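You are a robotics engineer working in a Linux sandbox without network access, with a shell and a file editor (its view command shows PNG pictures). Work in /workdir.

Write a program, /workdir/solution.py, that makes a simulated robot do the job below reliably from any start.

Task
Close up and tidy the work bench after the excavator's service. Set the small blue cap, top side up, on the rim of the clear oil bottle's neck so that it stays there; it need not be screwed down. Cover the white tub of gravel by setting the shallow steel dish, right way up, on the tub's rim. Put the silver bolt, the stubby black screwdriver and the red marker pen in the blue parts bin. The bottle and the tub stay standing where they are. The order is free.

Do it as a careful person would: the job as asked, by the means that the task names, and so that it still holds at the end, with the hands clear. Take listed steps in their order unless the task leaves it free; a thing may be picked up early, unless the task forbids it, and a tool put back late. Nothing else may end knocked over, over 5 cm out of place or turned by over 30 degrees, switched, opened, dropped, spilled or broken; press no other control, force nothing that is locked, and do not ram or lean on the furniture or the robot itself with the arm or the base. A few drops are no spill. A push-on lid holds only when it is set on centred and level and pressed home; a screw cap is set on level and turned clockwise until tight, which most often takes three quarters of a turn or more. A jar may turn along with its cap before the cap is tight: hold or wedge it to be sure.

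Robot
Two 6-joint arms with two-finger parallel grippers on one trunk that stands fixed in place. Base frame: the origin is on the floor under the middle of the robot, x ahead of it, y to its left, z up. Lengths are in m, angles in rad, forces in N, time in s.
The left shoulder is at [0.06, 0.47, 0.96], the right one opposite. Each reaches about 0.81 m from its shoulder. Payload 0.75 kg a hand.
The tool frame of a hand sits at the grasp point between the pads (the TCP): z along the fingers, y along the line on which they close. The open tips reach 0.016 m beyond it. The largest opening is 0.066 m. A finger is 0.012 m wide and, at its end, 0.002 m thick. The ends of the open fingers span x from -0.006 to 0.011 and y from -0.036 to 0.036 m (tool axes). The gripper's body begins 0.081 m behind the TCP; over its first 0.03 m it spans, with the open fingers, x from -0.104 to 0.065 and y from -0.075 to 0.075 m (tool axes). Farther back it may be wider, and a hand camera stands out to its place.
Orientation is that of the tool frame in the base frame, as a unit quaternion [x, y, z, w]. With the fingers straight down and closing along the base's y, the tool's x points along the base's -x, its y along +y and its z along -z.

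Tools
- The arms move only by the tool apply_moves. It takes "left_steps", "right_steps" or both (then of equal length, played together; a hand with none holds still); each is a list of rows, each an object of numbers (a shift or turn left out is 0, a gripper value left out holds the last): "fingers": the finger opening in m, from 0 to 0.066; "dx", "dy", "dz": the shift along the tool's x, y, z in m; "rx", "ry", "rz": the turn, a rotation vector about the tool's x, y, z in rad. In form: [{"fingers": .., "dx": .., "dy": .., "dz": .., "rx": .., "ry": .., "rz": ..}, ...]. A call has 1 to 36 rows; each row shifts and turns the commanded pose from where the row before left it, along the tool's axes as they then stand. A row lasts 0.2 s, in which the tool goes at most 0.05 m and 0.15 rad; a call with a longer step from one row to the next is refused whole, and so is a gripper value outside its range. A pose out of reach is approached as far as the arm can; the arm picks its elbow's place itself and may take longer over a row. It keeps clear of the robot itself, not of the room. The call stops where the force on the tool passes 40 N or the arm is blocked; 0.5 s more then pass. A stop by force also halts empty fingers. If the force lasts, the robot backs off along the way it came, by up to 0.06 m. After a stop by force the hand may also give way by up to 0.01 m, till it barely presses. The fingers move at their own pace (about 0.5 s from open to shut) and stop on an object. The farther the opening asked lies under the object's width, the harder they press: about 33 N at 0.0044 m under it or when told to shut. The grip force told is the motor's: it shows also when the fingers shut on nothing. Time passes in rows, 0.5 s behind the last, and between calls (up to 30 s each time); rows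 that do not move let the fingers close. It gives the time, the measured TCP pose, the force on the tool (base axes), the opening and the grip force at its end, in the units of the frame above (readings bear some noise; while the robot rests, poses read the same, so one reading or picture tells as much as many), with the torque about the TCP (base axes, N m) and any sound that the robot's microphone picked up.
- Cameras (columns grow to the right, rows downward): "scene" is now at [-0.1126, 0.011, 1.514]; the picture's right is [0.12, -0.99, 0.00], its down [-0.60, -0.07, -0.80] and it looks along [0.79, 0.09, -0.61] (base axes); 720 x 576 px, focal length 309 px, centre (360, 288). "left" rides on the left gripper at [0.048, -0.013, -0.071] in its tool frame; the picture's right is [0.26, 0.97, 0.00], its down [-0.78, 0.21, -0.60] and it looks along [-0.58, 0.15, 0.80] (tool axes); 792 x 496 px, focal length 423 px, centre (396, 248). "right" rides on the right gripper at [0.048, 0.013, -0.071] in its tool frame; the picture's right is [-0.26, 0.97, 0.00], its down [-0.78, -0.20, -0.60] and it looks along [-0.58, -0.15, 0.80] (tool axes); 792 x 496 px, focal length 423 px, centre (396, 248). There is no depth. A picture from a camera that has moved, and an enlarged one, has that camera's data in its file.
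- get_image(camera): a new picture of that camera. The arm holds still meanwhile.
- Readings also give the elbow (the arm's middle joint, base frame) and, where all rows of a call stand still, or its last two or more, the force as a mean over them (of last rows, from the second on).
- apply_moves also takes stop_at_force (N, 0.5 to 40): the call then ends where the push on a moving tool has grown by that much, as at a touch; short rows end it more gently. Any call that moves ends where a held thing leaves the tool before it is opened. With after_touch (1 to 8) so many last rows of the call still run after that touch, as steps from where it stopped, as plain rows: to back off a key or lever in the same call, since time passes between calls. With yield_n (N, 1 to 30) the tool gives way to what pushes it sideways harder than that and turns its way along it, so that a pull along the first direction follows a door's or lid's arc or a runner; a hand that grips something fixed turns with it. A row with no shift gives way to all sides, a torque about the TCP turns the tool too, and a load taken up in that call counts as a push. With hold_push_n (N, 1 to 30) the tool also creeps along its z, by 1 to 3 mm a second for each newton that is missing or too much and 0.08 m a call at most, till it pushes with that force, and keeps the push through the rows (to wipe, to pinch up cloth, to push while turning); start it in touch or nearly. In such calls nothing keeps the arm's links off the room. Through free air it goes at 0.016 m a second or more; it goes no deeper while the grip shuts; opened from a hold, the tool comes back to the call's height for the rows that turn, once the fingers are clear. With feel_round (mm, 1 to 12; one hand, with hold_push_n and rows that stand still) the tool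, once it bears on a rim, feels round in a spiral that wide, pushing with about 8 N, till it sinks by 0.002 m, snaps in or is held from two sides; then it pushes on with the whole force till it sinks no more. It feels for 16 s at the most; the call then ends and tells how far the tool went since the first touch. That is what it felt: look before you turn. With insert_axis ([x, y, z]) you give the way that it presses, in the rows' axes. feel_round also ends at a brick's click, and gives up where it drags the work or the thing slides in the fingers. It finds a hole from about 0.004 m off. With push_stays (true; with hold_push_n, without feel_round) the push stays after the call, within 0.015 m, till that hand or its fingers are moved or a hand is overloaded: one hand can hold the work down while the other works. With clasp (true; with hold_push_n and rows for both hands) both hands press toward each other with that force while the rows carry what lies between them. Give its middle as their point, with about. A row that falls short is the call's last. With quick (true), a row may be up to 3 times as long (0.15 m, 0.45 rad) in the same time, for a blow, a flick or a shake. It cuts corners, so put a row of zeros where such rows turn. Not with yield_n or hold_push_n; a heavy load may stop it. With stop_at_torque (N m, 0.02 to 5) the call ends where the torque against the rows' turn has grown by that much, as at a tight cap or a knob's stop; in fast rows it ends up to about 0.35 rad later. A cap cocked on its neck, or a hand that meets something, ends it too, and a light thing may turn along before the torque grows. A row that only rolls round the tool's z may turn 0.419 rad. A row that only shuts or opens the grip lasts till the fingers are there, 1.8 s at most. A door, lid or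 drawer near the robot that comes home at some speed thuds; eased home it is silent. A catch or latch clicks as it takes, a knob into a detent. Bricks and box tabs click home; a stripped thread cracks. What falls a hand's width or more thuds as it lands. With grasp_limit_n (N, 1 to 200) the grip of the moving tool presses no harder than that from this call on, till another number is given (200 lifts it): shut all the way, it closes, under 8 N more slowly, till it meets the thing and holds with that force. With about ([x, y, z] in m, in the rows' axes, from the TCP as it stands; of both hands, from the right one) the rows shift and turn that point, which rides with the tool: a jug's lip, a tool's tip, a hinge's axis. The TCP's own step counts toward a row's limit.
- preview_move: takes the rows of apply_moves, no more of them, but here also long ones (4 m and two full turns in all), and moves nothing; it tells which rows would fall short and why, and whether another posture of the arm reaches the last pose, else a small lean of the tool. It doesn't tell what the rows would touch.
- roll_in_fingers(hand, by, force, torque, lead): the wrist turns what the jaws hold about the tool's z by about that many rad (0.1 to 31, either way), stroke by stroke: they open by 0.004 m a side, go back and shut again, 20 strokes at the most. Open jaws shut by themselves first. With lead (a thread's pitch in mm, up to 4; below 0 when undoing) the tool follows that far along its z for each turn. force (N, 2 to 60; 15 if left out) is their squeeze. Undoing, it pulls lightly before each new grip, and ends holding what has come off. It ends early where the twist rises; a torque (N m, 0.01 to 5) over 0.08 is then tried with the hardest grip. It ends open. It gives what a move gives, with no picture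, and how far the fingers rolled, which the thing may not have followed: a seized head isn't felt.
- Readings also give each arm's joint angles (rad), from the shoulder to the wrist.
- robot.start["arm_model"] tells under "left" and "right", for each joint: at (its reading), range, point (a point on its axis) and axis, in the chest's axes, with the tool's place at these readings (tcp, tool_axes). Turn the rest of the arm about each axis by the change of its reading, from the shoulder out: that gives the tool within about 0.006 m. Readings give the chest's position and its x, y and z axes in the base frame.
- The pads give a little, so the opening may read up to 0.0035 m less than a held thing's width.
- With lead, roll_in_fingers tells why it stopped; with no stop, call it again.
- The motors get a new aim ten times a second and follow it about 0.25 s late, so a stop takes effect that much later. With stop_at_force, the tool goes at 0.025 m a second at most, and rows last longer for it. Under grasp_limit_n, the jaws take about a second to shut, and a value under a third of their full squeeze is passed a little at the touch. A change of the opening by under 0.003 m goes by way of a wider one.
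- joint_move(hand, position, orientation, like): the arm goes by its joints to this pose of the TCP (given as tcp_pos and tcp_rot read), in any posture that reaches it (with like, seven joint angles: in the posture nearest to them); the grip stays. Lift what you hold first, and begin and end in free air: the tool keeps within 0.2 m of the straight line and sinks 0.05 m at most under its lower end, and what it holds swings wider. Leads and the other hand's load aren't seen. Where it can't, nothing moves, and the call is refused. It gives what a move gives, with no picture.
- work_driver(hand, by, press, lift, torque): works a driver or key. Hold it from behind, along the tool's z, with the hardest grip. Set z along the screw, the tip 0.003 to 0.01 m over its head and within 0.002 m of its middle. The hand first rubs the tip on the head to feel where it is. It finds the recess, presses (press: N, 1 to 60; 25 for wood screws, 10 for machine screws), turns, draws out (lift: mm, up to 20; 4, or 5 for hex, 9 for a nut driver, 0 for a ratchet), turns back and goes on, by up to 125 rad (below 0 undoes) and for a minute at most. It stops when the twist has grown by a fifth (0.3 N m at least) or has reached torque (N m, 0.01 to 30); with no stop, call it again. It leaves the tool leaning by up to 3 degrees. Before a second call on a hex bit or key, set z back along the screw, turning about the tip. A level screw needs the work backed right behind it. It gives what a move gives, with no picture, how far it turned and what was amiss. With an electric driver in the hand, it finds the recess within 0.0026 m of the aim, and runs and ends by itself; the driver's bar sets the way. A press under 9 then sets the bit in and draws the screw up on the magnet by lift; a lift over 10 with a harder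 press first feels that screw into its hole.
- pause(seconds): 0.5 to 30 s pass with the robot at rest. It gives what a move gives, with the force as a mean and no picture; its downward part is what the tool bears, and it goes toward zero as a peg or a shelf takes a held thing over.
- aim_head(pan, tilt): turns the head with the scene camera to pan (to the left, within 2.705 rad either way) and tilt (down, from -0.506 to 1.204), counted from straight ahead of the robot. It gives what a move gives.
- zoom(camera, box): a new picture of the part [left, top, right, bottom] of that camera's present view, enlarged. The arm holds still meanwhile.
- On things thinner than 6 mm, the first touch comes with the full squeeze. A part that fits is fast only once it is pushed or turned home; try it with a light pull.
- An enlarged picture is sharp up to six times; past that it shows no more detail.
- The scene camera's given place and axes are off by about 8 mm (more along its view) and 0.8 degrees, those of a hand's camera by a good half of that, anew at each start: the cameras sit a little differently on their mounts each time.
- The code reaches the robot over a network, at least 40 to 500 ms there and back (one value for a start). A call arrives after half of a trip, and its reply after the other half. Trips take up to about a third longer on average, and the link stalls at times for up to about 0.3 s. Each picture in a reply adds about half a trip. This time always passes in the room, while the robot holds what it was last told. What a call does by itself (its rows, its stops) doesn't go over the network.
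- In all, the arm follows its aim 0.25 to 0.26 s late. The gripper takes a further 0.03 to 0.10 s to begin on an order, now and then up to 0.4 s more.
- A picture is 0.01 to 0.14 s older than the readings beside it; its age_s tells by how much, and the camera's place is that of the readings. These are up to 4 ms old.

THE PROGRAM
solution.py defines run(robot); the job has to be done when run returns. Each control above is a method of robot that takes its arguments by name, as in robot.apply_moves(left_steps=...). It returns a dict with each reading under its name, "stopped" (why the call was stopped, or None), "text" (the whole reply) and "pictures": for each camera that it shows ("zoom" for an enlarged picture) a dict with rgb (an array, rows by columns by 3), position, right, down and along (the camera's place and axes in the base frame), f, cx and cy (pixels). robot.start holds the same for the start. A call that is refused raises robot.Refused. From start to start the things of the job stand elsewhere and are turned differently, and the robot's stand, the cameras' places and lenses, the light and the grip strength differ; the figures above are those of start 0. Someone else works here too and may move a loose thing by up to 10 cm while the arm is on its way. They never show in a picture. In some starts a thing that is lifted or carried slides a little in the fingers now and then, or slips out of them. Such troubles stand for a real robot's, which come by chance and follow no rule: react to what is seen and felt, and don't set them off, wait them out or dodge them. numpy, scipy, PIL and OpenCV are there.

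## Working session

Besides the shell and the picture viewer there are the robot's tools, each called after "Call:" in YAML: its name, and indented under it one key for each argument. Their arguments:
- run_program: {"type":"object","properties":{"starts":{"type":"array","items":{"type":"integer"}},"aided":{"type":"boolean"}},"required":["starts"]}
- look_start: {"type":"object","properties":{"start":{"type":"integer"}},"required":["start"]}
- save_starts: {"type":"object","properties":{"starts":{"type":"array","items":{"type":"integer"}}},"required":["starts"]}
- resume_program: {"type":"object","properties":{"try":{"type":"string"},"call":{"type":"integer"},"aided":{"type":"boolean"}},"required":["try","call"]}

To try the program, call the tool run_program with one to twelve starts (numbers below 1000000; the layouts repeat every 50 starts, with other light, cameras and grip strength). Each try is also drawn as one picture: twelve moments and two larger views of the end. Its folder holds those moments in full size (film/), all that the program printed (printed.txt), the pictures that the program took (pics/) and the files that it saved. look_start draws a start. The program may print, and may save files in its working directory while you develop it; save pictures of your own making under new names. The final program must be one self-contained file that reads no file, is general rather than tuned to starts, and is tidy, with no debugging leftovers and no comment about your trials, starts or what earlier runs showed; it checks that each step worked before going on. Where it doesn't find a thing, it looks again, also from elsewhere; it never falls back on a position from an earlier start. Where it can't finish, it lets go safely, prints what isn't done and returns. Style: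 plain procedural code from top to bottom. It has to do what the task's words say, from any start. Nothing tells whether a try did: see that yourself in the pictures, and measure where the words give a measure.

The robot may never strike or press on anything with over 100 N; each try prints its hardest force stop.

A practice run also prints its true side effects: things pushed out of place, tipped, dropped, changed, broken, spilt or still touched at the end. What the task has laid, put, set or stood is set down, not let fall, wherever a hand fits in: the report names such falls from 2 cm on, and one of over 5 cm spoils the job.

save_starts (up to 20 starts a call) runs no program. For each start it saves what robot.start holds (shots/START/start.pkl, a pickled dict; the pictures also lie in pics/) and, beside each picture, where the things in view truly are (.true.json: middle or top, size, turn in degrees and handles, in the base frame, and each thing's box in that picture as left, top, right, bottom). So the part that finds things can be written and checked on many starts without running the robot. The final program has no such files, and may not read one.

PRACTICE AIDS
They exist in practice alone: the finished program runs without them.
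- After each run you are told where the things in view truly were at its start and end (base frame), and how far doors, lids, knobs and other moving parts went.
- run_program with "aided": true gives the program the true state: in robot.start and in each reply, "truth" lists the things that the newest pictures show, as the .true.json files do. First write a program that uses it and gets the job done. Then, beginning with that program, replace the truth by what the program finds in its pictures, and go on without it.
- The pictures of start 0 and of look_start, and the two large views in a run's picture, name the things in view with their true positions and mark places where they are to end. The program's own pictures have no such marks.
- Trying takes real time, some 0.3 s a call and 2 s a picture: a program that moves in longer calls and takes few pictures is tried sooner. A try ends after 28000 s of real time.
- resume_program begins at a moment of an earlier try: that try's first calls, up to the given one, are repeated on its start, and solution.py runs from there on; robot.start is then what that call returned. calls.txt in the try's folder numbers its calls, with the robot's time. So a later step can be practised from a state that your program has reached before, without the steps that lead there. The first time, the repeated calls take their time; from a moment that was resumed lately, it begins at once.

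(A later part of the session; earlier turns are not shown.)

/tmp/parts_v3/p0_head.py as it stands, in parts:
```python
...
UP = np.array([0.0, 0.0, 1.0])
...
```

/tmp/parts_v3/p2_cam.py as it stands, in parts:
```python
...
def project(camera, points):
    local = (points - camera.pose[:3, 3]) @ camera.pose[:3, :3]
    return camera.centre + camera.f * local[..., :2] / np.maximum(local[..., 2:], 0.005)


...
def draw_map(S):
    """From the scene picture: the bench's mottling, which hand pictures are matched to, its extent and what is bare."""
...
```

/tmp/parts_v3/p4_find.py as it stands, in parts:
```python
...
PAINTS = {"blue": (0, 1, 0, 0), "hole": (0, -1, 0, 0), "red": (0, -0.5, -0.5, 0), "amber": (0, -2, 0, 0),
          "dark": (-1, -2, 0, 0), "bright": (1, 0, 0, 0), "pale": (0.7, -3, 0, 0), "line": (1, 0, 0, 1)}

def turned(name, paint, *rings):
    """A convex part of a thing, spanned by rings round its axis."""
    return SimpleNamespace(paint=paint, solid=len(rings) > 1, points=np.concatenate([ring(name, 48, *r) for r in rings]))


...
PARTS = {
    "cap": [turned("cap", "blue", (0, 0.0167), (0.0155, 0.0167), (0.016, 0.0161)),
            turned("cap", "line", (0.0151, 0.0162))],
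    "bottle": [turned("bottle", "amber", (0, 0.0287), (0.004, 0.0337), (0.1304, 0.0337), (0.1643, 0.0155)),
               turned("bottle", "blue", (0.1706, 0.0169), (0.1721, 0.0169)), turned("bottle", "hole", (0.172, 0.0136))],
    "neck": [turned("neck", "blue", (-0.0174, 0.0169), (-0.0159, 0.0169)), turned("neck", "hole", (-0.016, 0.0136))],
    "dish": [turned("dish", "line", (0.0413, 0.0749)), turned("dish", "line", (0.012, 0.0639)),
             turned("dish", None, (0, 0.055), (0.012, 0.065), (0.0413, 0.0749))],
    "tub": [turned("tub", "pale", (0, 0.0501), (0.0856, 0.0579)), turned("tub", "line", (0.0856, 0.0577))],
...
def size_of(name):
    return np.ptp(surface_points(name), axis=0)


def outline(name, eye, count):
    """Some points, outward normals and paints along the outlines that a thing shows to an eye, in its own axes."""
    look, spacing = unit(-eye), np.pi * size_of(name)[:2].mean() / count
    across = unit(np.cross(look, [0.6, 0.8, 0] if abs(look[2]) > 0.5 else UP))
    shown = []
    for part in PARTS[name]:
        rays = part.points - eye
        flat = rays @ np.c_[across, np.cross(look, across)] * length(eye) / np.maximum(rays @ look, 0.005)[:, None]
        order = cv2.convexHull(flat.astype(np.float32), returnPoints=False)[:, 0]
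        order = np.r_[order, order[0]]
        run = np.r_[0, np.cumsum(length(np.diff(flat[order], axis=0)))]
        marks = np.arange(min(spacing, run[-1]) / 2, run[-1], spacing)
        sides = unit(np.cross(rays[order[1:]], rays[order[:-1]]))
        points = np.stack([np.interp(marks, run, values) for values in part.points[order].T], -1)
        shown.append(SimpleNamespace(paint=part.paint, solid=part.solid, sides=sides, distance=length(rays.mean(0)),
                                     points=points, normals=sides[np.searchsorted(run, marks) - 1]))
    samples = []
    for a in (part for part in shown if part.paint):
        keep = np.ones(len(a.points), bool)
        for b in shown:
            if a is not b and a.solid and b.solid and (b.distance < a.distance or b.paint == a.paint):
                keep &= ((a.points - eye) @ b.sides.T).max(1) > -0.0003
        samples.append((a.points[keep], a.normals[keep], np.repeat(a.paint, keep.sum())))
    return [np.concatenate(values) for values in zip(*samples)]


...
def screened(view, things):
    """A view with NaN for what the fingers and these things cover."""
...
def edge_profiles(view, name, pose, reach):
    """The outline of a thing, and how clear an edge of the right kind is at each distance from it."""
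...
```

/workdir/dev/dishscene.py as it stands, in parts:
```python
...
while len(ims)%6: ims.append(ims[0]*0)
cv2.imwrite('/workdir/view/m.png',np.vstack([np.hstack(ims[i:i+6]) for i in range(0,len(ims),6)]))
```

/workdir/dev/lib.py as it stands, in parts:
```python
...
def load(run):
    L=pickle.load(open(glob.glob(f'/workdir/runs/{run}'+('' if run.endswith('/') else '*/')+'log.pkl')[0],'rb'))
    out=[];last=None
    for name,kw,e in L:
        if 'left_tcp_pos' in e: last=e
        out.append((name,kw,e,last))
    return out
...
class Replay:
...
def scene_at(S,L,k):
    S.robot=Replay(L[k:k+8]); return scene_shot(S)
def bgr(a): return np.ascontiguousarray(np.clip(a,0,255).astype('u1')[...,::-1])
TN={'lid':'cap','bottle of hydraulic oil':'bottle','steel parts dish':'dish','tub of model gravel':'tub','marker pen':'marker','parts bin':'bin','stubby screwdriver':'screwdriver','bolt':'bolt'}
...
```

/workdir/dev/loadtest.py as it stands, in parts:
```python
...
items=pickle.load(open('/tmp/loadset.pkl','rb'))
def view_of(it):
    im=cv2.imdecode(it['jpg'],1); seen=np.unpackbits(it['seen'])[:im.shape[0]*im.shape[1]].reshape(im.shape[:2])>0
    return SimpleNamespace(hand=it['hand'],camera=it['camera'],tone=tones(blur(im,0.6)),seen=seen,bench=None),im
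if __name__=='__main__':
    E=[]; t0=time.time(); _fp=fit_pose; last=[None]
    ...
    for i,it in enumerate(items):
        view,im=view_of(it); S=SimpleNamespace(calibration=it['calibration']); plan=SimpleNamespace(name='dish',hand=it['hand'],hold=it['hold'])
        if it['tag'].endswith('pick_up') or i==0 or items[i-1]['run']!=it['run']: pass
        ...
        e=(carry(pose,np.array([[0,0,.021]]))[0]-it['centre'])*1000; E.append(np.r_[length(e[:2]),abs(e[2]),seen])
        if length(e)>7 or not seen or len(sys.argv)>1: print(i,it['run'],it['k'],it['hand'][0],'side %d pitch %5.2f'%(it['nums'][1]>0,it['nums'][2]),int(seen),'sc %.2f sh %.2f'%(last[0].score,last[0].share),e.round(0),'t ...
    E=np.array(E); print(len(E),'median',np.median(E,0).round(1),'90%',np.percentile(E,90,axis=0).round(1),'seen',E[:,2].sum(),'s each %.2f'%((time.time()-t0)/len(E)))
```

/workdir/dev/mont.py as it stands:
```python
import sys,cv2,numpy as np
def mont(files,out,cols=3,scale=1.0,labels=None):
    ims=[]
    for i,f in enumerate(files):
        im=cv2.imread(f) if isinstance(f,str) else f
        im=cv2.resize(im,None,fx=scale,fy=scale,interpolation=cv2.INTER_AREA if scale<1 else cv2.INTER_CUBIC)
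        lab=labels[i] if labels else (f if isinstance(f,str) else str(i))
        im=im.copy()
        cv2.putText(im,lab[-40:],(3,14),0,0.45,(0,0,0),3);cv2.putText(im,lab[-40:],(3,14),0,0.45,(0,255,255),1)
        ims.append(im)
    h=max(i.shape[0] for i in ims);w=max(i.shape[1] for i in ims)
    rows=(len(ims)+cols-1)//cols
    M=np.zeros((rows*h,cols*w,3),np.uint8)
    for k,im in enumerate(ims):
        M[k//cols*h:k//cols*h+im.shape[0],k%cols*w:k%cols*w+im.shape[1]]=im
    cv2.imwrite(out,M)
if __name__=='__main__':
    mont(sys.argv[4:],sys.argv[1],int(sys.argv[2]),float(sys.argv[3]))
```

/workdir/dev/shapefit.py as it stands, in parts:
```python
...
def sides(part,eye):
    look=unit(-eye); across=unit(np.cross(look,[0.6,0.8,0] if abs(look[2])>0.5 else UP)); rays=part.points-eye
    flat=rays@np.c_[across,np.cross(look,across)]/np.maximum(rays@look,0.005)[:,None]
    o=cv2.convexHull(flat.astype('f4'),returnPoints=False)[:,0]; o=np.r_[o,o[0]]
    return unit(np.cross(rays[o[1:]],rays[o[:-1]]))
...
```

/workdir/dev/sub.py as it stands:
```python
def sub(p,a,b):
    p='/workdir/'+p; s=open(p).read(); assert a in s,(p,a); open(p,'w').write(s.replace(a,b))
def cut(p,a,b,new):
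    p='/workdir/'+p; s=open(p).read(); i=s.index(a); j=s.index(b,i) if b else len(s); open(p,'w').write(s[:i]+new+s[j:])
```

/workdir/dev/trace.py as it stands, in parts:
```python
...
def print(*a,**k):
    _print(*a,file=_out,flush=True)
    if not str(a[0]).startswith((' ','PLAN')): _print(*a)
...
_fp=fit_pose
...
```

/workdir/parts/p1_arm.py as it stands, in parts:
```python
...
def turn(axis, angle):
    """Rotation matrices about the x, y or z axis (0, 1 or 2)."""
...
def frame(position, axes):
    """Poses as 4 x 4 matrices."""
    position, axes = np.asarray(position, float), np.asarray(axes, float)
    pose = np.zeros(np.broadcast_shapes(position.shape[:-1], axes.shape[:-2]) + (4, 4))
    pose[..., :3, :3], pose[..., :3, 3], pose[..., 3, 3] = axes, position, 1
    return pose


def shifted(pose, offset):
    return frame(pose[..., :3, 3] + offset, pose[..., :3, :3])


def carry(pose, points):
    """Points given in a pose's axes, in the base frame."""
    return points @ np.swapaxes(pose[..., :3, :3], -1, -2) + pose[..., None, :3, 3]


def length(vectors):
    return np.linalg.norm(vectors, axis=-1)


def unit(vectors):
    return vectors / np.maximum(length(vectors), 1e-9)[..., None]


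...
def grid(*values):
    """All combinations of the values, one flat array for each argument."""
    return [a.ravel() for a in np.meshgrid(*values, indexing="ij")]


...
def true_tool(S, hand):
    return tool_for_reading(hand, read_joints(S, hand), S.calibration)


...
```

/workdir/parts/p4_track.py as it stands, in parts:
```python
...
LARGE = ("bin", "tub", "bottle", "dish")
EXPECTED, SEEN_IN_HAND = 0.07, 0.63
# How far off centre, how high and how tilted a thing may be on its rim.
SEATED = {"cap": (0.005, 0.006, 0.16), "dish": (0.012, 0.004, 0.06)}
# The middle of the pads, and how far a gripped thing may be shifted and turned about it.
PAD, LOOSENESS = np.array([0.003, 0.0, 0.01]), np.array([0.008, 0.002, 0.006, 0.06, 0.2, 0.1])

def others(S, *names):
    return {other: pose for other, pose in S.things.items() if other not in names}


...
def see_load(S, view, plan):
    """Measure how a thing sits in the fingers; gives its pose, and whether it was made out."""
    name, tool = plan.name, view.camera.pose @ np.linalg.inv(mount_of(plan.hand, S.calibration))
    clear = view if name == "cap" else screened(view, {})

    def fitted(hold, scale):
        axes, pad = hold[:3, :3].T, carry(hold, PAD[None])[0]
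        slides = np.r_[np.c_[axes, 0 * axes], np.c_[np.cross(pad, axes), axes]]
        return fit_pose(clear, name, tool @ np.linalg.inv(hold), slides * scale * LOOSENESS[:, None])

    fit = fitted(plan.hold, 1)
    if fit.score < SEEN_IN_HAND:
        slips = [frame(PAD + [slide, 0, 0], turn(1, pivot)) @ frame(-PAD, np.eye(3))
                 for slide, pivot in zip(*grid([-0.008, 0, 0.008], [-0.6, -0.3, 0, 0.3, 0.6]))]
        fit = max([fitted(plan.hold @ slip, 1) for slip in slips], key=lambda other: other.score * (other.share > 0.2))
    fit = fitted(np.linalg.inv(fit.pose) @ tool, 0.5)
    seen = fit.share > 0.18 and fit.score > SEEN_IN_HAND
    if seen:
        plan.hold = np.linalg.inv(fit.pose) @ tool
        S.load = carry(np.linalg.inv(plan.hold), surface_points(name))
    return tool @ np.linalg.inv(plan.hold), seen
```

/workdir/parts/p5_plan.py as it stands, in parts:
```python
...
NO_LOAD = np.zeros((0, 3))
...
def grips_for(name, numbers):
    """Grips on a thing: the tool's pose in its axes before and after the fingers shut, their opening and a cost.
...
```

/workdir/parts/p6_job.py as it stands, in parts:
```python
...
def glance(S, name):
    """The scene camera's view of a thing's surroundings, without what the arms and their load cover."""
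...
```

```bash
cd /workdir && cat > dev/loadview.py <<'E'
src0=open('/workdir/dev/loadtest.py').read().split("if __name__")[0]; exec(src0)
ims=[];tags=[]
for i in map(int,sys.argv[1].split(',')):
    it=items[i]; view,im=view_of(it); S=SimpleNamespace(calibration=it['calibration']); plan=SimpleNamespace(name='dish',hand=it['hand'],hold=it['hold'])
    pose,seen=see_load(S,view,plan); im=bgr(im)
    points,normals,offsets,prof=edge_profiles(screened(view,{}),'dish',pose,0.01)
    for p,v in zip(project(view.camera,carry(pose,points)),prof[len(offsets)//2]):
        cv2.circle(im,tuple(np.int32(np.clip(p,-1e4,1e4))),3,(255,0,255) if np.isnan(v) else (0,int(255*min(1,2*v)),int(255*min(1,2-2*v))),-1,cv2.LINE_AA)
    ims.append(im); tags.append('%d %s'%(i,seen))
mont(ims,'/workdir/view/m.png',3,0.62,tags)
E
python3 dev/loadview.py 62,71,90,23,45,81
```

```text
(no output)
```

View /workdir/view/m.png

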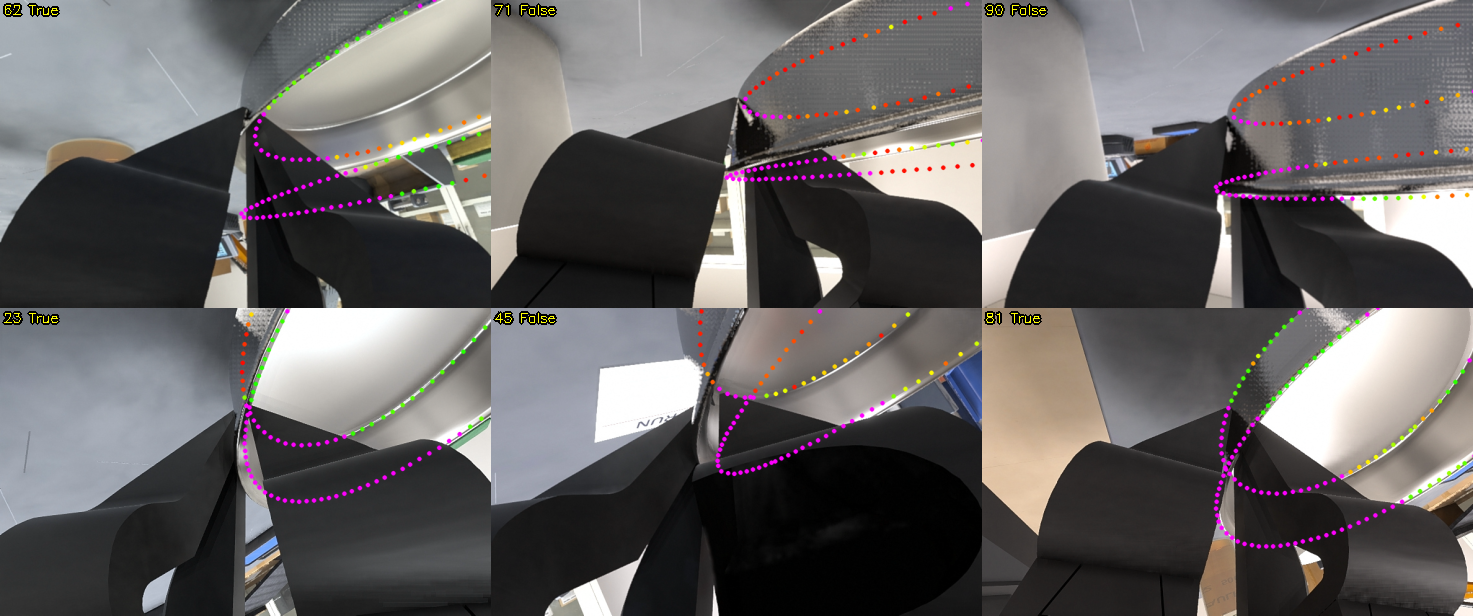

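```bash
cd /workdir && cp -r parts /tmp/parts_v4 && cat > /tmp/ed.py <<'E'
exec(open('/workdir/dev/sub.py').read())
sub('parts/p4_find.py','''"pale": (0.7, -3, 0, 0), "line": (1, 0, 0, 1)}''','''"pale": (0.7, -3, 0, 0), "line": (1, 0, 0, 1), "inner": (1, 0, 0, 1)}''')
sub('parts/p4_find.py','''turned("dish", "line", (0.012, 0.0639)),
             turned("dish", None, (0, 0.055)''','''turned("dish", "inner", (0.012, 0.0639)),
             turned("dish", "line", (0, 0.055)''')
sub('parts/p4_find.py','''        keep = np.ones(len(a.points), bool)
        for b in shown:''','''        # A line on the inside shows only through the opening, which is the first part.
        keep = (((a.points - eye) @ shown[0].sides.T).max(1) < 0) | (a.paint != "inner")
        for b in shown:''')
sub('parts/p4_track.py','''    fit = fitted(plan.hold, 1)
    if fit.score < SEEN_IN_HAND:
        slips = [frame(PAD + [slide, 0, 0], turn(1, pivot)) @ frame(-PAD, np.eye(3))
                 for slide, pivot in zip(*grid([-0.008, 0, 0.008], [-0.6, -0.3, 0, 0.3, 0.6]))]
        fit = max([fitted(plan.hold @ slip, 1) for slip in slips], key=lambda other: other.score * (other.share > 0.2))
''','''    fit = fitted(plan.hold, 1)
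    if fit.score < SURE_IN_HAND:
        slips = [shifted(plan.hold, slide * UP) @ frame(PAD, turn(1, pivot)) @ frame(-PAD, np.eye(3))
                 for slide, pivot in zip(*grid(np.array([0, 0.2, 0.4, 0.6]) * size_of(name)[2], [-0.6, -0.3, 0, 0.3, 0.6]))]
        fit = max([fitted(slip, 1) for slip in slips], key=lambda other: other.score * (other.share > 0.18))
''')
sub('parts/p4_track.py','EXPECTED, SEEN_IN_HAND = 0.07, 0.63','EXPECTED, SEEN_IN_HAND, SURE_IN_HAND = 0.07, 0.63, 0.72')
E
python3 /tmp/ed.py && python3 dev/loadtest.py
```

```text
0 013_start10/ 350 r side 0 pitch -0.63 1 sc 0.68 sh 0.39 [ 1.  8. -0.] tilt 4/5
4 013_start11/ 250 r side 0 pitch -0.63 1 sc 0.74 sh 0.35 [ 6.  2. -4.] tilt 5/4
7 013_start4/ 255 r side 0 pitch -0.46 0 sc 0.80 sh 0.18 [1. 4. 4.] tilt 5/6
8 013_start5/ 203 r side 0 pitch -0.63 1 sc 0.66 sh 0.35 [ 5. 16. -3.] tilt 4/3
9 013_start5/ 206 r side 0 pitch -0.63 1 sc 0.68 sh 0.34 [11. 11. -1.] tilt 6/5
17 013_start9/ 201 r side 0 pitch -0.04 0 sc 0.74 sh 0.18 [2. 2. 1.] tilt 3/3
18 013_start9/ 204 r side 0 pitch -0.04 0 sc 0.80 sh 0.18 [1. 2. 0.] tilt 8/7
19 014_start12/ 215 r side 0 pitch -0.47 0 sc 0.81 sh 0.17 [ 2. -2. -2.] tilt 1/2
20 014_start12/ 219 r side 0 pitch -0.47 0 sc 0.90 sh 0.17 [ 0. -2. -2.] tilt 6/7
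23 014_start15/ 201 r side 1 pitch -0.46 0 sc 0.54 sh 0.26 [-1.  4. -0.] tilt 2/3
24 014_start15/ 206 r side 1 pitch -0.46 0 sc 0.79 sh 0.13 [-2.  3. -0.] tilt 5/7
37 014_start21/ 208 l side 1 pitch -0.71 1 sc 0.69 sh 0.32 [ 7. -5.  1.] tilt 4/4
38 014_start21/ 212 l side 1 pitch -0.71 0 sc 0.60 sh 0.28 [-5. -9.  4.] tilt 4/4
45 015_start20/ 196 r side 1 pitch -0.81 1 sc 0.64 sh 0.20 [-7.  1. -6.] tilt 15/5
46 015_start20/ 200 r side 1 pitch -0.81 0 sc 0.60 sh 0.20 [-6. -3. -7.] tilt 20/6
47 015_start23/ 213 l side 1 pitch -0.74 1 sc 0.75 sh 0.27 [  9.  -4. -12.] tilt 12/2
48 015_start23/ 217 l side 1 pitch -0.74 1 sc 0.68 sh 0.19 [ 1. -1. -9.] tilt 14/3
51 015_start25/ 197 l side 1 pitch -0.37 0 sc 0.74 sh 0.17 [-1. -5.  7.] tilt 2/5
55 015_start26/ 248 r side 0 pitch  0.02 0 sc 0.73 sh 0.17 [ 6.  3. -0.] tilt 1/1
57 015_start28/ 216 l side 1 pitch -0.58 1 sc 0.71 sh 0.37 [ 3. -8. -0.] tilt 4/3
58 015_start28/ 219 l side 1 pitch -0.58 1 sc 0.72 sh 0.37 [  2. -11.   0.] tilt 5/4
61 015_start29/ 311 r side 0 pitch -0.80 1 sc 0.70 sh 0.29 [ 4. 18.  1.] tilt 6/3
69 017_start2/ 215 r side 0 pitch -0.58 1 sc 0.71 sh 0.28 [ 4. 10. -1.] tilt 4/5
70 017_start2/ 219 r side 0 pitch -0.58 1 sc 0.80 sh 0.29 [ 7.  9. -2.] tilt 5/5
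71 017_start23/ 196 l side 1 pitch -0.85 1 sc 0.67 sh 0.26 [-0.  3. -7.] tilt 6/5
72 017_start23/ 200 l side 1 pitch -0.85 1 sc 0.64 sh 0.25 [ 1.  6. -8.] tilt 7/9
73 017_start23/ 222 l side 1 pitch -0.85 1 sc 0.77 sh 0.25 [-15.  -0.  -0.] tilt 52/46
74 017_start23/ 225 l side 1 pitch -0.85 1 sc 0.65 sh 0.26 [ 3.  1. -9.] tilt 5/10
85 017_start31/ 247 l side 1 pitch -0.72 0 sc 0.57 sh 0.30 [-1. -6. -0.] tilt 4/4
86 017_start32/ 202 l side 1 pitch -0.81 1 sc 0.90 sh 0.25 [  8. -14.  -1.] tilt 5/7
87 017_start32/ 205 l side 1 pitch -0.81 1 sc 0.78 sh 0.26 [ 12. -11.   1.] tilt 4/6
88 017_start32/ 245 r side 0 pitch -0.04 0 sc 0.75 sh 0.16 [0. 3. 1.] tilt 3/2
89 017_start32/ 248 r side 0 pitch -0.04 0 sc 0.77 sh 0.17 [2. 2. 1.] tilt 6/6
90 017_start33/ 204 l side 1 pitch -0.85 1 sc 0.73 sh 0.30 [ 14. -14.   4.] tilt 6/5
91 017_start33/ 208 l side 1 pitch -0.85 1 sc 0.64 sh 0.31 [ -4. -19.  10.] tilt 15/7
92 017_start34/ 190 l side 0 pitch -0.52 0 sc 0.75 sh 0.14 [-1. -2. -1.] tilt 3/5
93 017_start34/ 194 l side 0 pitch -0.52 0 sc 0.74 sh 0.15 [-4. -0.  2.] tilt 0/4
94 median [3.  0.9 1. ] 90% [10.7  4.7  1. ] seen 78.0 s each 0.94
```

```bash
cd /workdir && python3 dev/loadview.py 8,61,90,47,45,86
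```

```text
(no output)
```

View /workdir/view/m.png

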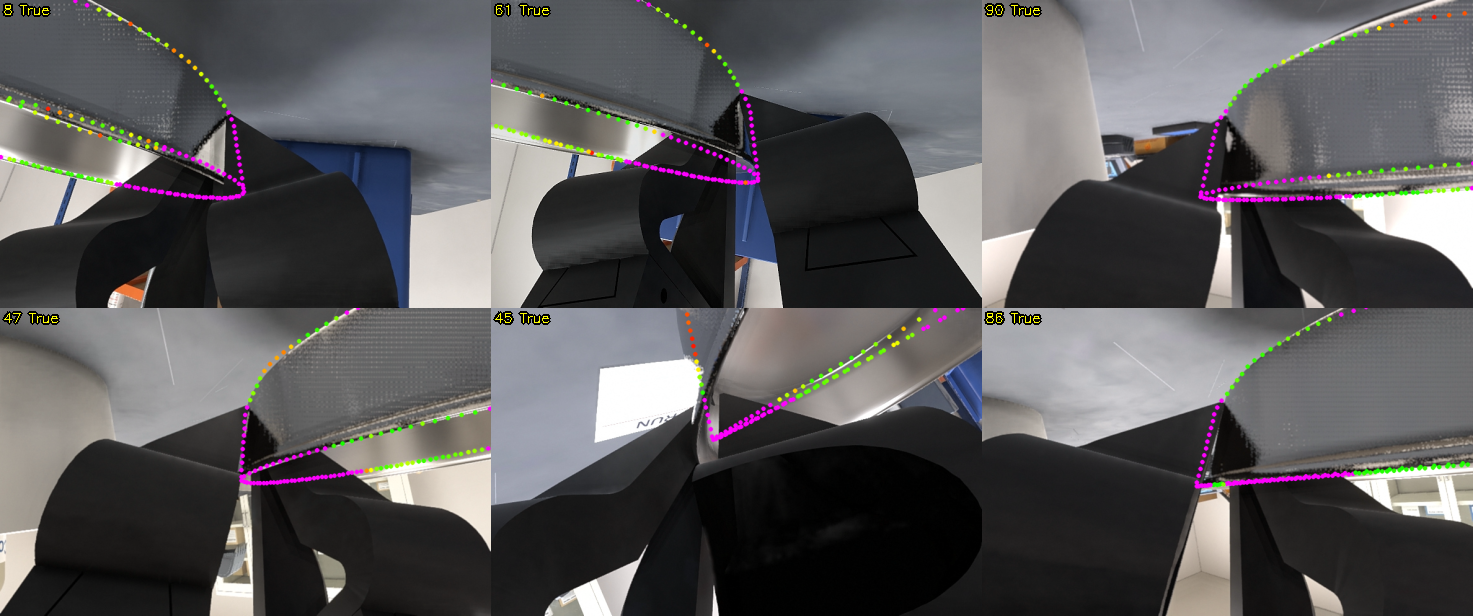

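```bash
cd /workdir && cat > /tmp/ed.py <<'E'
exec(open('/workdir/dev/sub.py').read())
sub('parts/p4_find.py','''"pale": (0.7, -3, 0, 0), "line": (1, 0, 0, 1), "inner": (1, 0, 0, 1)}''','''"pale": (0.7, -3, 0, 0),
          "line": (1, 0, 0, 1), "inner": (1, 0, 0, 1), "outer": (1, 0, 0, 1)}''')
sub('parts/p4_find.py','''turned("dish", "line", (0, 0.055)''','''turned("dish", "outer", (0, 0.055)''')
cut('parts/p4_find.py','''        # A line on the inside''','''        for b in shown:''','''        # A vessel's inner lines show only through its opening, which is its first part, and the outer ones only beside it.
        beyond = ((a.points - eye) @ shown[0].sides.T).max(1)
        keep = {"inner": beyond < 0, "outer": beyond > 0.002}.get(a.paint, np.ones(len(beyond), bool))
''')
cut('parts/p4_track.py','''# The middle of the pads''','''def others''','''PAD = np.array([0.003, 0.0, 0.01])
# How far a gripped thing may be shifted and turned about the middle of the pads: along its side, across it and upward.
LOOSENESS = {"cap": np.array([0.008, 0.002, 0.006, 0.08, 0.2, 0.08]), "dish": np.array([0.002, 0.001, 0.006, 0.08, 0.2, 0.03])}


''')
sub('parts/p4_track.py','''        axes, pad = hold[:3, :3].T, carry(hold, PAD[None])[0]
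''','''        side, pad = unit(np.cross(hold[:3, 1], UP)), carry(hold, PAD[None])[0]
        axes = np.array([side, hold[:3, 1], np.cross(side, hold[:3, 1])])
''')
sub('parts/p4_track.py','LOOSENESS[:, None]','LOOSENESS[name][:, None]')
E
python3 /tmp/ed.py && sed -n '/^def see_load/,$p' parts/p4_track.py && python3 dev/loadtest.py
```

```text
def see_load(S, view, plan):
    """Measure how a thing sits in the fingers; gives its pose, and whether it was made out."""
    name, tool = plan.name, view.camera.pose @ np.linalg.inv(mount_of(plan.hand, S.calibration))
    clear = view if name == "cap" else screened(view, {})

    def fitted(hold, scale):
        side, pad = unit(np.cross(hold[:3, 1], UP)), carry(hold, PAD[None])[0]
        axes = np.array([side, hold[:3, 1], np.cross(side, hold[:3, 1])])
        slides = np.r_[np.c_[axes, 0 * axes], np.c_[np.cross(pad, axes), axes]]
        return fit_pose(clear, name, tool @ np.linalg.inv(hold), slides * scale * LOOSENESS[name][:, None])

    fit = fitted(plan.hold, 1)
    if fit.score < SURE_IN_HAND:
        slips = [shifted(plan.hold, slide * UP) @ frame(PAD, turn(1, pivot)) @ frame(-PAD, np.eye(3))
                 for slide, pivot in zip(*grid(np.array([0, 0.2, 0.4, 0.6]) * size_of(name)[2], [-0.6, -0.3, 0, 0.3, 0.6]))]
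        fit = max([fitted(slip, 1) for slip in slips], key=lambda other: other.score * (other.share > 0.18))
    fit = fitted(np.linalg.inv(fit.pose) @ tool, 0.5)
    seen = fit.share > 0.18 and fit.score > SEEN_IN_HAND
    if seen:
        plan.hold = np.linalg.inv(fit.pose) @ tool
        S.load = carry(np.linalg.inv(plan.hold), surface_points(name))
    return tool @ np.linalg.inv(plan.hold), seen


8 013_start5/ 203 r side 0 pitch -0.63 1 sc 0.68 sh 0.30 [ 3. 12. -2.] tilt 7/3
9 013_start5/ 206 r side 0 pitch -0.63 1 sc 0.82 sh 0.31 [  8.   6. -13.] tilt 12/5
23 014_start15/ 201 r side 1 pitch -0.46 0 sc 0.53 sh 0.22 [-1.  4. -0.] tilt 2/3
24 014_start15/ 206 r side 1 pitch -0.46 0 sc 0.80 sh 0.17 [-2.  3. -0.] tilt 5/7
31 014_start18/ 221 l side 1 pitch -0.03 0 sc 0.63 sh 0.31 [ 3. -2.  1.] tilt 0/2
38 014_start21/ 212 l side 1 pitch -0.71 0 sc 0.62 sh 0.28 [-6. -3.  5.] tilt 4/4
45 015_start20/ 196 r side 1 pitch -0.81 0 sc 0.59 sh 0.21 [3. 6. 1.] tilt 3/5
46 015_start20/ 200 r side 1 pitch -0.81 0 sc 0.61 sh 0.20 [-1.  7. -1.] tilt 6/6
47 015_start23/ 213 l side 1 pitch -0.74 1 sc 0.74 sh 0.26 [ 8. -6. -0.] tilt 1/2
48 015_start23/ 217 l side 1 pitch -0.74 1 sc 0.65 sh 0.27 [ -1. -17.  -2.] tilt 6/3
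57 015_start28/ 216 l side 1 pitch -0.58 1 sc 0.70 sh 0.42 [ 4. -7. -1.] tilt 3/3
58 015_start28/ 219 l side 1 pitch -0.58 1 sc 0.70 sh 0.40 [  2. -10.   0.] tilt 5/4
61 015_start29/ 311 r side 0 pitch -0.80 1 sc 0.68 sh 0.30 [ 5. 13.  2.] tilt 4/3
69 017_start2/ 215 r side 0 pitch -0.58 1 sc 0.71 sh 0.30 [ 4.  9. -1.] tilt 5/5
70 017_start2/ 219 r side 0 pitch -0.58 1 sc 0.77 sh 0.32 [ 8.  9. -2.] tilt 5/5
79 017_start29/ 234 r side 0 pitch -0.85 1 sc 0.71 sh 0.33 [ 4. 14. -0.] tilt 8/5
85 017_start31/ 247 l side 1 pitch -0.72 0 sc 0.51 sh 0.30 [ 0. -1.  1.] tilt 10/4
86 017_start32/ 202 l side 1 pitch -0.81 1 sc 0.84 sh 0.23 [ 6. -7. -1.] tilt 5/7
87 017_start32/ 205 l side 1 pitch -0.81 1 sc 0.79 sh 0.25 [10. -8.  0.] tilt 4/6
90 017_start33/ 204 l side 1 pitch -0.85 1 sc 0.64 sh 0.30 [10. -6.  6.] tilt 7/5
91 017_start33/ 208 l side 1 pitch -0.85 0 sc 0.57 sh 0.33 [  1. -11.   8.] tilt 10/7
92 017_start34/ 190 l side 0 pitch -0.52 0 sc 0.75 sh 0.18 [-1. -2. -1.] tilt 3/5
94 median [2.8 1.  1. ] 90% [9.8 2.5 1. ] seen 85.0 s each 0.81
```

```bash
cd /workdir && cat > dev/profile.py <<'E'
exec(open('/workdir/dev/loadtest.py').read().split("if __name__")[0])
SURE_IN_HAND=0; SEEN_IN_HAND=0
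sel=[it for it in items if it['tag'].endswith('pick_up') and it['nums'][2]<-0.3 and 'start13' not in it['run']]
views=[view_of(it)[0] for it in sel]; _fp=fit_pose; last=[None]
def fit_pose(*a): last[0]=_fp(*a); return last[0]
def test(*rings):
    PARTS['dish'][2]=turned('dish','outer',*rings,(0.0413,0.0749)); E=[]
    for it,v in zip(sel,views):
        pose,_=see_load(SimpleNamespace(calibration=it['calibration']),v,SimpleNamespace(name='dish',hand=it['hand'],hold=it['hold']))
        e=(carry(pose,np.array([[0,0,.021]]))[0]-it['centre'])*1000; E.append([length(e[:2]),e[2],last[0].score])
    E=np.array(E); print(rings,'xy %.1f max %.1f z %.1f sd %.1f sc %.3f'%(E[:,0].mean(),E[:,0].max(),E[:,1].mean(),E[:,1].std(),E[:,2].mean()),flush=True)
print(len(sel))
for r in eval(sys.argv[1]): test(*r)
E
python3 dev/profile.py "[((0,a),(0.012,b)) for a in (0.052,0.056,0.06) for b in (0.061,0.063,0.065)]+[((0,a),(0.004,b),(0.012,c)) for a,b,c in [(0.05,0.058,0.064),(0.055,0.061,0.0645),(0.057,0.0615,0.064),(0.052,0.06,0.063)]]"
```

```text
30
((0, 0.052), (0.012, 0.061)) xy 5.3 max 12.5 z -0.9 sd 2.1 sc 0.669
((0, 0.052), (0.012, 0.063)) xy 5.2 max 12.8 z -0.7 sd 2.2 sc 0.666
((0, 0.052), (0.012, 0.065)) xy 4.8 max 13.3 z -0.6 sd 2.1 sc 0.723
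((0, 0.056), (0.012, 0.061)) xy 5.9 max 17.7 z 0.2 sd 2.1 sc 0.675
((0, 0.056), (0.012, 0.063)) xy 6.4 max 18.5 z 0.4 sd 1.9 sc 0.688
((0, 0.056), (0.012, 0.065)) xy 6.3 max 18.9 z -0.4 sd 2.2 sc 0.712
((0, 0.06), (0.012, 0.061)) xy 4.7 max 11.5 z -0.0 sd 2.5 sc 0.658
((0, 0.06), (0.012, 0.063)) xy 4.7 max 11.5 z -0.0 sd 2.5 sc 0.658
((0, 0.06), (0.012, 0.065)) xy 5.0 max 14.4 z 0.1 sd 2.6 sc 0.680
((0, 0.05), (0.004, 0.058), (0.012, 0.064)) xy 4.8 max 12.3 z -0.6 sd 1.8 sc 0.716
((0, 0.055), (0.004, 0.061), (0.012, 0.0645)) xy 5.9 max 15.0 z -0.0 sd 2.0 sc 0.703
((0, 0.057), (0.004, 0.0615), (0.012, 0.064)) xy 5.9 max 17.3 z 0.5 sd 2.5 sc 0.713
((0, 0.052), (0.004, 0.06), (0.012, 0.063)) xy 5.9 max 13.9 z -0.4 sd 1.5 sc 0.703
```

```bash
cd /workdir && cat > /tmp/ed.py <<'E'
exec(open('/workdir/dev/sub.py').read())
sub('parts/p4_find.py','''turned("dish", "outer", (0, 0.055)''','''turned("dish", None, (0, 0.055)''')
E
python3 /tmp/ed.py; python3 dev/loadtest.py;  sed -i 's/turned("dish", None, (0, 0.055), (0.012, 0.065)/turned("dish", "outer", (0, 0.05), (0.004, 0.058), (0.012, 0.0648)/' parts/p4_find.py; python3 dev/loadtest.py
```

```text
6 013_start4/ 251 r side 0 pitch -0.46 1 sc 0.82 sh 0.24 [ 5.  6. -2.] tilt 5/4
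7 013_start4/ 255 r side 0 pitch -0.46 1 sc 0.84 sh 0.22 [ 7.  3. -3.] tilt 7/6
23 014_start15/ 201 r side 1 pitch -0.46 0 sc 0.87 sh 0.16 [-1.  4. -0.] tilt 2/3
24 014_start15/ 206 r side 1 pitch -0.46 0 sc 0.90 sh 0.16 [-2.  3. -0.] tilt 5/7
37 014_start21/ 208 l side 1 pitch -0.71 1 sc 0.69 sh 0.36 [ -6.   4. -14.] tilt 11/4
38 014_start21/ 212 l side 1 pitch -0.71 1 sc 0.68 sh 0.45 [ -9.  12. -23.] tilt 14/4
45 015_start20/ 196 r side 1 pitch -0.81 1 sc 0.70 sh 0.21 [-4.  0. -6.] tilt 15/5
46 015_start20/ 200 r side 1 pitch -0.81 1 sc 0.73 sh 0.21 [ 1. 14. -6.] tilt 4/6
47 015_start23/ 213 l side 1 pitch -0.74 1 sc 0.82 sh 0.32 [  2.   4. -14.] tilt 10/2
48 015_start23/ 217 l side 1 pitch -0.74 1 sc 0.69 sh 0.33 [  4.   1. -15.] tilt 9/3
55 015_start26/ 248 r side 0 pitch  0.02 1 sc 0.81 sh 0.20 [ 6. -1. -5.] tilt 3/1
56 015_start26/ 252 r side 0 pitch  0.02 1 sc 0.73 sh 0.27 [ 5. -4. -5.] tilt 5/7
57 015_start28/ 216 l side 1 pitch -0.58 1 sc 0.83 sh 0.29 [ 1. -6.  8.] tilt 5/3
58 015_start28/ 219 l side 1 pitch -0.58 1 sc 0.77 sh 0.29 [ 1. -8.  8.] tilt 2/4
61 015_start29/ 311 r side 0 pitch -0.80 1 sc 0.76 sh 0.30 [6. 7. 2.] tilt 2/3
67 017_start13/ 311 r side 0 pitch  0.02 1 sc 0.77 sh 0.26 [ 6.  1. -4.] tilt 6/6
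68 017_start13/ 314 r side 0 pitch  0.02 1 sc 0.76 sh 0.26 [ 6. -3. -5.] tilt 6/7
71 017_start23/ 196 l side 1 pitch -0.85 1 sc 0.79 sh 0.31 [ 2.  2. -7.] tilt 6/5
72 017_start23/ 200 l side 1 pitch -0.85 1 sc 0.75 sh 0.32 [ 3. -6. -7.] tilt 7/9
73 017_start23/ 222 l side 1 pitch -0.85 1 sc 0.91 sh 0.30 [-7. -0. -9.] tilt 52/46
74 017_start23/ 225 l side 1 pitch -0.85 1 sc 0.74 sh 0.33 [ 4. -4. -8.] tilt 3/10
77 017_start27/ 239 r side 0 pitch -0.15 1 sc 0.82 sh 0.24 [ 4.  5. -4.] tilt 3/3
78 017_start27/ 242 r side 0 pitch -0.15 1 sc 0.87 sh 0.25 [ 7.  6. -4.] tilt 8/6
79 017_start29/ 234 r side 0 pitch -0.85 1 sc 0.82 sh 0.40 [  4. -10. -16.] tilt 11/5
85 017_start31/ 247 l side 1 pitch -0.72 0 sc 0.61 sh 0.36 [-0.  2.  0.] tilt 3/4
90 017_start33/ 204 l side 1 pitch -0.85 1 sc 0.79 sh 0.20 [ 4. -3.  9.] tilt 13/5
91 017_start33/ 208 l side 1 pitch -0.85 1 sc 0.91 sh 0.21 [-0. -3. 10.] tilt 13/7
92 017_start34/ 190 l side 0 pitch -0.52 0 sc 0.87 sh 0.16 [-1. -2. -1.] tilt 3/5
93 017_start34/ 194 l side 0 pitch -0.52 0 sc 0.77 sh 0.16 [-4. -0.  2.] tilt 0/4
94 median [3.6 1.1 1. ] 90% [6.8 8.1 1. ] seen 89.0 s each 0.42
6 013_start4/ 251 r side 0 pitch -0.46 1 sc 0.71 sh 0.24 [ 4.  8. -2.] tilt 4/4
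8 013_start5/ 203 r side 0 pitch -0.63 1 sc 0.65 sh 0.36 [ 2. 12. -3.] tilt 7/3
9 013_start5/ 206 r side 0 pitch -0.63 1 sc 0.74 sh 0.30 [ 5. 12. -1.] tilt 9/5
38 014_start21/ 212 l side 1 pitch -0.71 0 sc 0.59 sh 0.29 [-6. -5.  3.] tilt 4/4
45 015_start20/ 196 r side 1 pitch -0.81 0 sc 0.58 sh 0.21 [3. 6. 1.] tilt 3/5
47 015_start23/ 213 l side 1 pitch -0.74 1 sc 0.80 sh 0.25 [  3.   0. -11.] tilt 12/2
48 015_start23/ 217 l side 1 pitch -0.74 1 sc 0.69 sh 0.28 [  2.  -5. -12.] tilt 12/3
55 015_start26/ 248 r side 0 pitch  0.02 1 sc 0.63 sh 0.25 [ 7. -1. -6.] tilt 3/1
61 015_start29/ 311 r side 0 pitch -0.80 1 sc 0.71 sh 0.29 [ 3. 12.  1.] tilt 6/3
71 017_start23/ 196 l side 1 pitch -0.85 1 sc 0.79 sh 0.28 [ 6. -2. -5.] tilt 7/5
72 017_start23/ 200 l side 1 pitch -0.85 1 sc 0.73 sh 0.27 [ 0. -8. -4.] tilt 6/9
73 017_start23/ 222 l side 1 pitch -0.85 1 sc 0.77 sh 0.26 [-4. -2. -8.] tilt 54/46
74 017_start23/ 225 l side 1 pitch -0.85 1 sc 0.71 sh 0.30 [  1. -10.  -6.] tilt 2/10
79 017_start29/ 234 r side 0 pitch -0.85 1 sc 0.69 sh 0.34 [4. 6. 0.] tilt 5/5
85 017_start31/ 247 l side 1 pitch -0.72 0 sc 0.62 sh 0.22 [0. 3. 2.] tilt 11/4
90 017_start33/ 204 l side 1 pitch -0.85 1 sc 0.77 sh 0.31 [ 9. -9.  3.] tilt 5/5
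91 017_start33/ 208 l side 1 pitch -0.85 0 sc 0.57 sh 0.33 [ -1. -12.   4.] tilt 8/7
92 017_start34/ 190 l side 0 pitch -0.52 0 sc 0.74 sh 0.18 [-1. -2. -1.] tilt 3/5
94 median [2.8 1.  1. ] 90% [7.3 3.6 1. ] seen 89.0 s each 0.77
```

```bash
cd /workdir && cat dev/dishscene.py | head -30
```

```text
exec(open('/workdir/dev/lib.py').read())
ims=[];out=[]
for d in sorted(glob.glob('/workdir/runs/01[3-5]_*/log.pkl')):
    run=d.split('/')[-2]+'/'; L=load(run)
    ks=[k for k,e in enumerate(L) if e[1].get('tag')=='glance tub']
    if not ks: continue
    k=ks[-1]; j=max(i for i in range(k) if 'state' in L[i][1]); st=pickle.loads(L[j][1]['state']); hand=L[j][1]['camera']
    S=SimpleNamespace(**st); S.reply=L[k][3]; k0=[i for i,e in enumerate(L) if e[0]=='zoom'][0]; S.scene=scene_at(S,L,k0); draw_map(S)
    load_pts=S.load; S.load=NO_LOAD; S.robot=Replay([L[k]]); view=glance(S,'tub'); S.robot=Replay([L[k]]); shot=scene_shot(S,[0],[0])
    P=surface_points('dish'); A=np.linalg.lstsq(np.c_[P,np.ones(len(P))],load_pts,rcond=None)[0].T; rel=frame(A[:,3],Rotation.from_matrix(A[:,:3]).as_matrix())
    tool=true_tool(S,hand); guess=tool@rel
    T={TN[t['name']]:t for e in L[:k+1] for t in e[2].get('truth') or [] if t['name'] in TN}
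    ref=S.things['tub'][:2,3]-T['tub']['centre'][:2]
    def err(p): return np.r_[carry(p,np.array([[0,0,.021]]))[0]-T['dish']['centre']-np.r_[ref,0]]*1000
    freedom=np.diag([0.01,0.01,0.005,0.08,0.08,0])[:5]
    fit=fit_pose(screened(view,{}),'dish',guess,freedom)
    tub=expect(S,screened(view,{'dish':fit.pose}),'tub')
    print(run,hand[0],'guess',err(guess).round(1),'scene',err(fit.pose).round(1),'sc %.2f sh %.2f'%(fit.score,fit.share),'tilt %.0f/%d'%(np.degrees(np.arccos(fit.pose[2,2])),T['dish']['tilt']),'tub',((tub.pose-S.things['tub'])[:2,3]*1000).round(1),flush=True)
    ims.append(overlay(S,shot,'dish',fit.pose,260,1.5,view=screened(view,{})))
while len(ims)%6: ims.append(ims[0]*0)
cv2.imwrite('/workdir/view/m.png',np.vstack([np.hstack(ims[i:i+6]) for i in range(0,len(ims),6)]))
```

```bash
cd /workdir && cat > dev/sceneset.py <<'E'
exec(open('/workdir/dev/lib.py').read())
items=[]
for d in sorted(glob.glob('/workdir/runs/01[3-9]_*/log.pkl')+glob.glob('/workdir/runs/02*/log.pkl')):
    run=d.split('/')[-2]+'/'
    try: L=load(run)
    except Exception: continue
    for k in [k for k,e in enumerate(L) if e[1].get('tag')=='glance tub']:
        j=max(i for i in range(k) if 'state' in L[i][1]); st=pickle.loads(L[j][1]['state']); hand=L[j][1]['camera']
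        S=SimpleNamespace(**st); S.reply=L[k][3]
        if not items or items[-1]['run']!=run:
            k0=[i for i,e in enumerate(L) if e[0]=='zoom'][0]; S.scene=scene_at(S,L,k0); draw_map(S); keep=S.scene,S.map
        S.scene,S.map=keep
        S.load=NO_LOAD; S.robot=Replay([L[k]]); view=glance(S,'tub')
        T={TN[t['name']]:t for e in L[:k+1] for t in e[2].get('truth') or [] if t['name'] in TN}
        ref=np.r_[S.things['tub'][:2,3]-T['tub']['centre'][:2],0]
        pl=[l for l in open(d[:-7]+('trace.txt' if os.path.exists(d[:-7]+'trace.txt') else 'printed.txt')) if re.match(r'PLAN \d+ dish',l) and int(l.split()[1])<k][-1]
        nums=np.array(pl.split('[')[1].split(']')[0].split(),float)
        items.append(dict(run=run,k=k,hand=hand,jpg=list(L[k][2]['pictures'].values())[0]['rgb'],seen=np.packbits(view.seen),camera=view.camera,tool=true_tool(S,hand),hold=grips_for('dish',nums[None,:5]).hold[0],centre=T['dish']['centre']+ref,tilt=T['dish']['tilt'],nums=nums,tub=S.things['tub']))
pickle.dump(items,open('/tmp/sceneset.pkl','wb')); print(len(items))
E
cat > dev/scenetest.py <<'E'
exec(open('/workdir/dev/loadtest.py').read().split("if __name__")[0].replace('loadset','sceneset'))
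E=[];ims=[]; _fp=fit_pose; last=[None]
def fit_pose(*a): last[0]=_fp(*a); return last[0]
if len(sys.argv)>1: exec(sys.argv[1])
for i,it in enumerate(items):
    view,im=view_of(it); view.hand=None; mount_of=lambda *a:np.linalg.inv(it['tool'])@view.camera.pose; true_tool=lambda *a:it['tool']
    plan=SimpleNamespace(name='dish',hand=it['hand'],hold=it['hold']); err=lambda p:(carry(p,np.array([[0,0,.021]]))[0]-it['centre'])*1000
    e0=err(it['tool']@np.linalg.inv(it['hold'])); pose,seen=see_load(SimpleNamespace(calibration=0),view,plan); e=err(pose); E.append([length(e0[:2]),abs(e0[2]),length(e[:2]),abs(e[2]),seen])
    if length(e)>5 or not seen: print(i,it['run'],it['hand'][0],'pitch %5.2f'%it['nums'][2],int(seen),'sc %.2f sh %.2f'%(last[0].score,last[0].share),e0.round(0),e.round(0),'tilt %.0f/%d'%(np.degrees(np.arccos(pose[2,2])),it['tilt']))
    im=bgr(im); points,normals,offsets,prof=edge_profiles(screened(view,{}),'dish',last[0].pose,0.01); px=project(view.camera,carry(last[0].pose,points))
    for p,v in zip(px,prof[len(offsets)//2]): cv2.circle(im,tuple(np.int32(np.clip(p,-1e4,1e4))),2,(255,0,255) if np.isnan(v) else (0,int(255*min(1,2*v)),int(255*min(1,2-2*v))),-1,cv2.LINE_AA)
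    c=cv2.getRectSubPix(im,(300,260),tuple(map(float,px.mean(0)))); cv2.putText(c,str(i),(4,20),0,0.7,(0,255,255),2); ims.append(c)
E=np.array(E); print(len(E),'median',np.median(E,0).round(1),'90%',np.percentile(E,90,axis=0).round(1),'max',E.max(0).round(1),'seen',E[:,-1].sum())
pickle.dump(ims,open('/tmp/ims.pkl','wb'))
E
python3 dev/sceneset.py; python3 dev/scenetest.py
```

```text
38
0 013_start10/ r pitch -0.63 0 sc -0.00 sh 0.00 [ 2. -1. -3.] [ 2. -1. -3.] tilt 4/5
1 013_start11/ r pitch -0.63 0 sc 0.34 sh 0.20 [-1. -3.  2.] [-1. -3.  2.] tilt 2/4
2 013_start4/ r pitch -0.46 0 sc -0.00 sh 0.00 [3. 5. 8.] [3. 5. 8.] tilt 6/6
3 013_start5/ r pitch -0.63 0 sc 0.24 sh 0.24 [ 3.  3. -0.] [ 3.  3. -0.] tilt 3/5
5 013_start7/ r pitch -0.36 0 sc 0.33 sh 0.22 [ 2. -3. -1.] [ 2. -3. -1.] tilt 6/6
7 013_start9/ r pitch -0.04 0 sc 0.35 sh 0.33 [2. 1. 2.] [2. 1. 2.] tilt 8/7
13 014_start18/ l pitch -0.03 0 sc -0.00 sh 0.00 [-1. -3.  6.] [-1. -3.  6.] tilt 5/4
17 014_start22/ r pitch -0.45 1 sc 0.68 sh 0.90 [2. 0. 2.] [ 4. -2. -3.] tilt 9/9
19 015_start19/ l pitch -0.58 0 sc 0.25 sh 0.19 [ 1. -5.  3.] [ 1. -5.  3.] tilt 5/5
22 015_start24/ r pitch -0.25 0 sc 0.33 sh 0.23 [2. 5. 5.] [2. 5. 5.] tilt 7/7
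23 015_start25/ r pitch -0.13 0 sc 0.60 sh 0.78 [ 2. -0.  5.] [ 2. -0.  5.] tilt 7/6
25 015_start28/ r pitch -0.05 0 sc 0.84 sh 0.07 [ 4. -3. -2.] [ 4. -3. -2.] tilt 6/5
27 017_start13/ l pitch -0.48 1 sc 0.68 sh 0.43 [-8.  2. 19.] [-4.  3.  3.] tilt 13/14
32 017_start27/ r pitch -0.15 0 sc 0.78 sh 0.09 [1. 5. 1.] [1. 5. 1.] tilt 7/6
33 017_start30/ r pitch -0.04 0 sc -0.00 sh 0.00 [1. 6. 1.] [1. 6. 1.] tilt 5/6
35 017_start32/ r pitch -0.04 0 sc 0.39 sh 0.06 [1. 2. 2.] [1. 2. 2.] tilt 6/6
38 median [3.5 2.1 2.6 2.  1. ] 90% [6.1 6.1 5.2 3.8 1. ] max [ 8.  19.7  6.4  8.1  1. ] seen 24.0
```

```bash
cd /workdir && cat runs/01[3-7]*/trace.txt runs/01[3-4]*/printed.txt 2>/dev/null | grep -A1 "load dish" | grep "expect tub None" | awk '{print $8,$6}' | sort -n | tr '\n' ';' ; echo; cat runs/01[3-7]*/trace.txt runs/01[3-4]*/printed.txt 2>/dev/null | grep -A1 "load cap" | grep "expect bottle None" | awk '{print $8,$6}' | sort -n | tr '\n' ';'; echo; cat runs/01[3-7]*/trace.txt runs/01[3-4]*/printed.txt 2>/dev/null | grep -A1 "load dish" | grep -c xx; cat runs/01[3-7]*/trace.txt runs/01[3-4]*/printed.txt 2>/dev/null | grep -B1 "let go T.dish" | grep "lower left" | awk '{print $4}' | sort -n | tr '\n' ' '; grep -H -E "has moved|not where it was" runs/01[3-7]*/printed.txt | sed 's/runs.//; s/.printed.txt//' | cut -c1-80
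```

```text
0.30 0.78;0.30 0.82;0.36 0.76;0.38 0.76;0.38 0.77;0.39 0.79;0.40 0.74;0.40 0.74;0.41 0.73;0.42 0.73;0.43 0.74;0.43 0.76;0.44 0.74;0.44 0.77;0.44 0.80;0.46 0.75;0.46 0.78;0.46 0.79;0.46 0.79;0.46 0.79;0.47 0.75;0.47 0.79;0.48 0.75;0.49 0.78;0.49 0.79;0.49 0.80;0.50 0.80;0.51 0.75;0.51 0.77;0.53 0.78;0.54 0.72;0.54 0.75;0.54 0.76;0.57 0.74;0.57 0.78;0.58 0.78;0.59 0.78;0.61 0.75;
0.73 0.74;0.76 0.74;0.79 0.70;0.80 0.70;0.84 0.75;0.88 0.78;0.90 0.71;1.00 0.71;1.00 0.71;1.00 0.73;1.00 0.73;1.00 0.74;1.00 0.74;1.00 0.74;1.00 0.74;1.00 0.74;1.00 0.74;1.00 0.74;1.00 0.74;1.00 0.75;1.00 0.75;1.00 0.75;1.00 0.75;1.00 0.75;1.00 0.75;1.00 0.75;1.00 0.75;1.00 0.76;1.00 0.76;1.00 0.76;1.00 0.77;1.00 0.77;1.00 0.78;1.00 0.78;1.00 0.79;1.00 0.80;1.00 0.80;1.00 0.81;1.00 0.82;
0
0.8 1.1 1.8 2.5 3.0 3.4 3.5 8.1 11.4 11.9 12.0 12.6 12.6 13.9 13.9 14.1 14.2 14.3 14.4 14.5 14.5 14.7 14.7 15.3 15.4 15.5 15.6 16.0 16.2 16.6 17.3 17.3 17.5 17.6 17.8 18.2 18.5 013_start10:Starting over: the marker is not where it was.
013_start10:Starting over: the dish has moved.
013_start10:Starting over: the dish has moved.
013_start10:Starting over: the dish has moved.
013_start10:Starting over: the dish has moved.
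013_start4:Starting over: the dish is not where it was.
013_start6:Trying again: the bin has moved.
013_start8:Starting over: the marker is not where it was.
014_start16:Starting over: the screwdriver is not where it was.
014_start18:Starting over: the screwdriver is not where it was.
014_start2:Starting over: the screwdriver is not where it was.
015_start23:Starting over: the screwdriver is not where it was.
015_start26:Starting over: the screwdriver has moved.
015_start28:Starting over: the bolt is not where it was.
015_start29:Starting over: the marker is not where it was.
017_start31:Starting over: the marker is not where it was.
```

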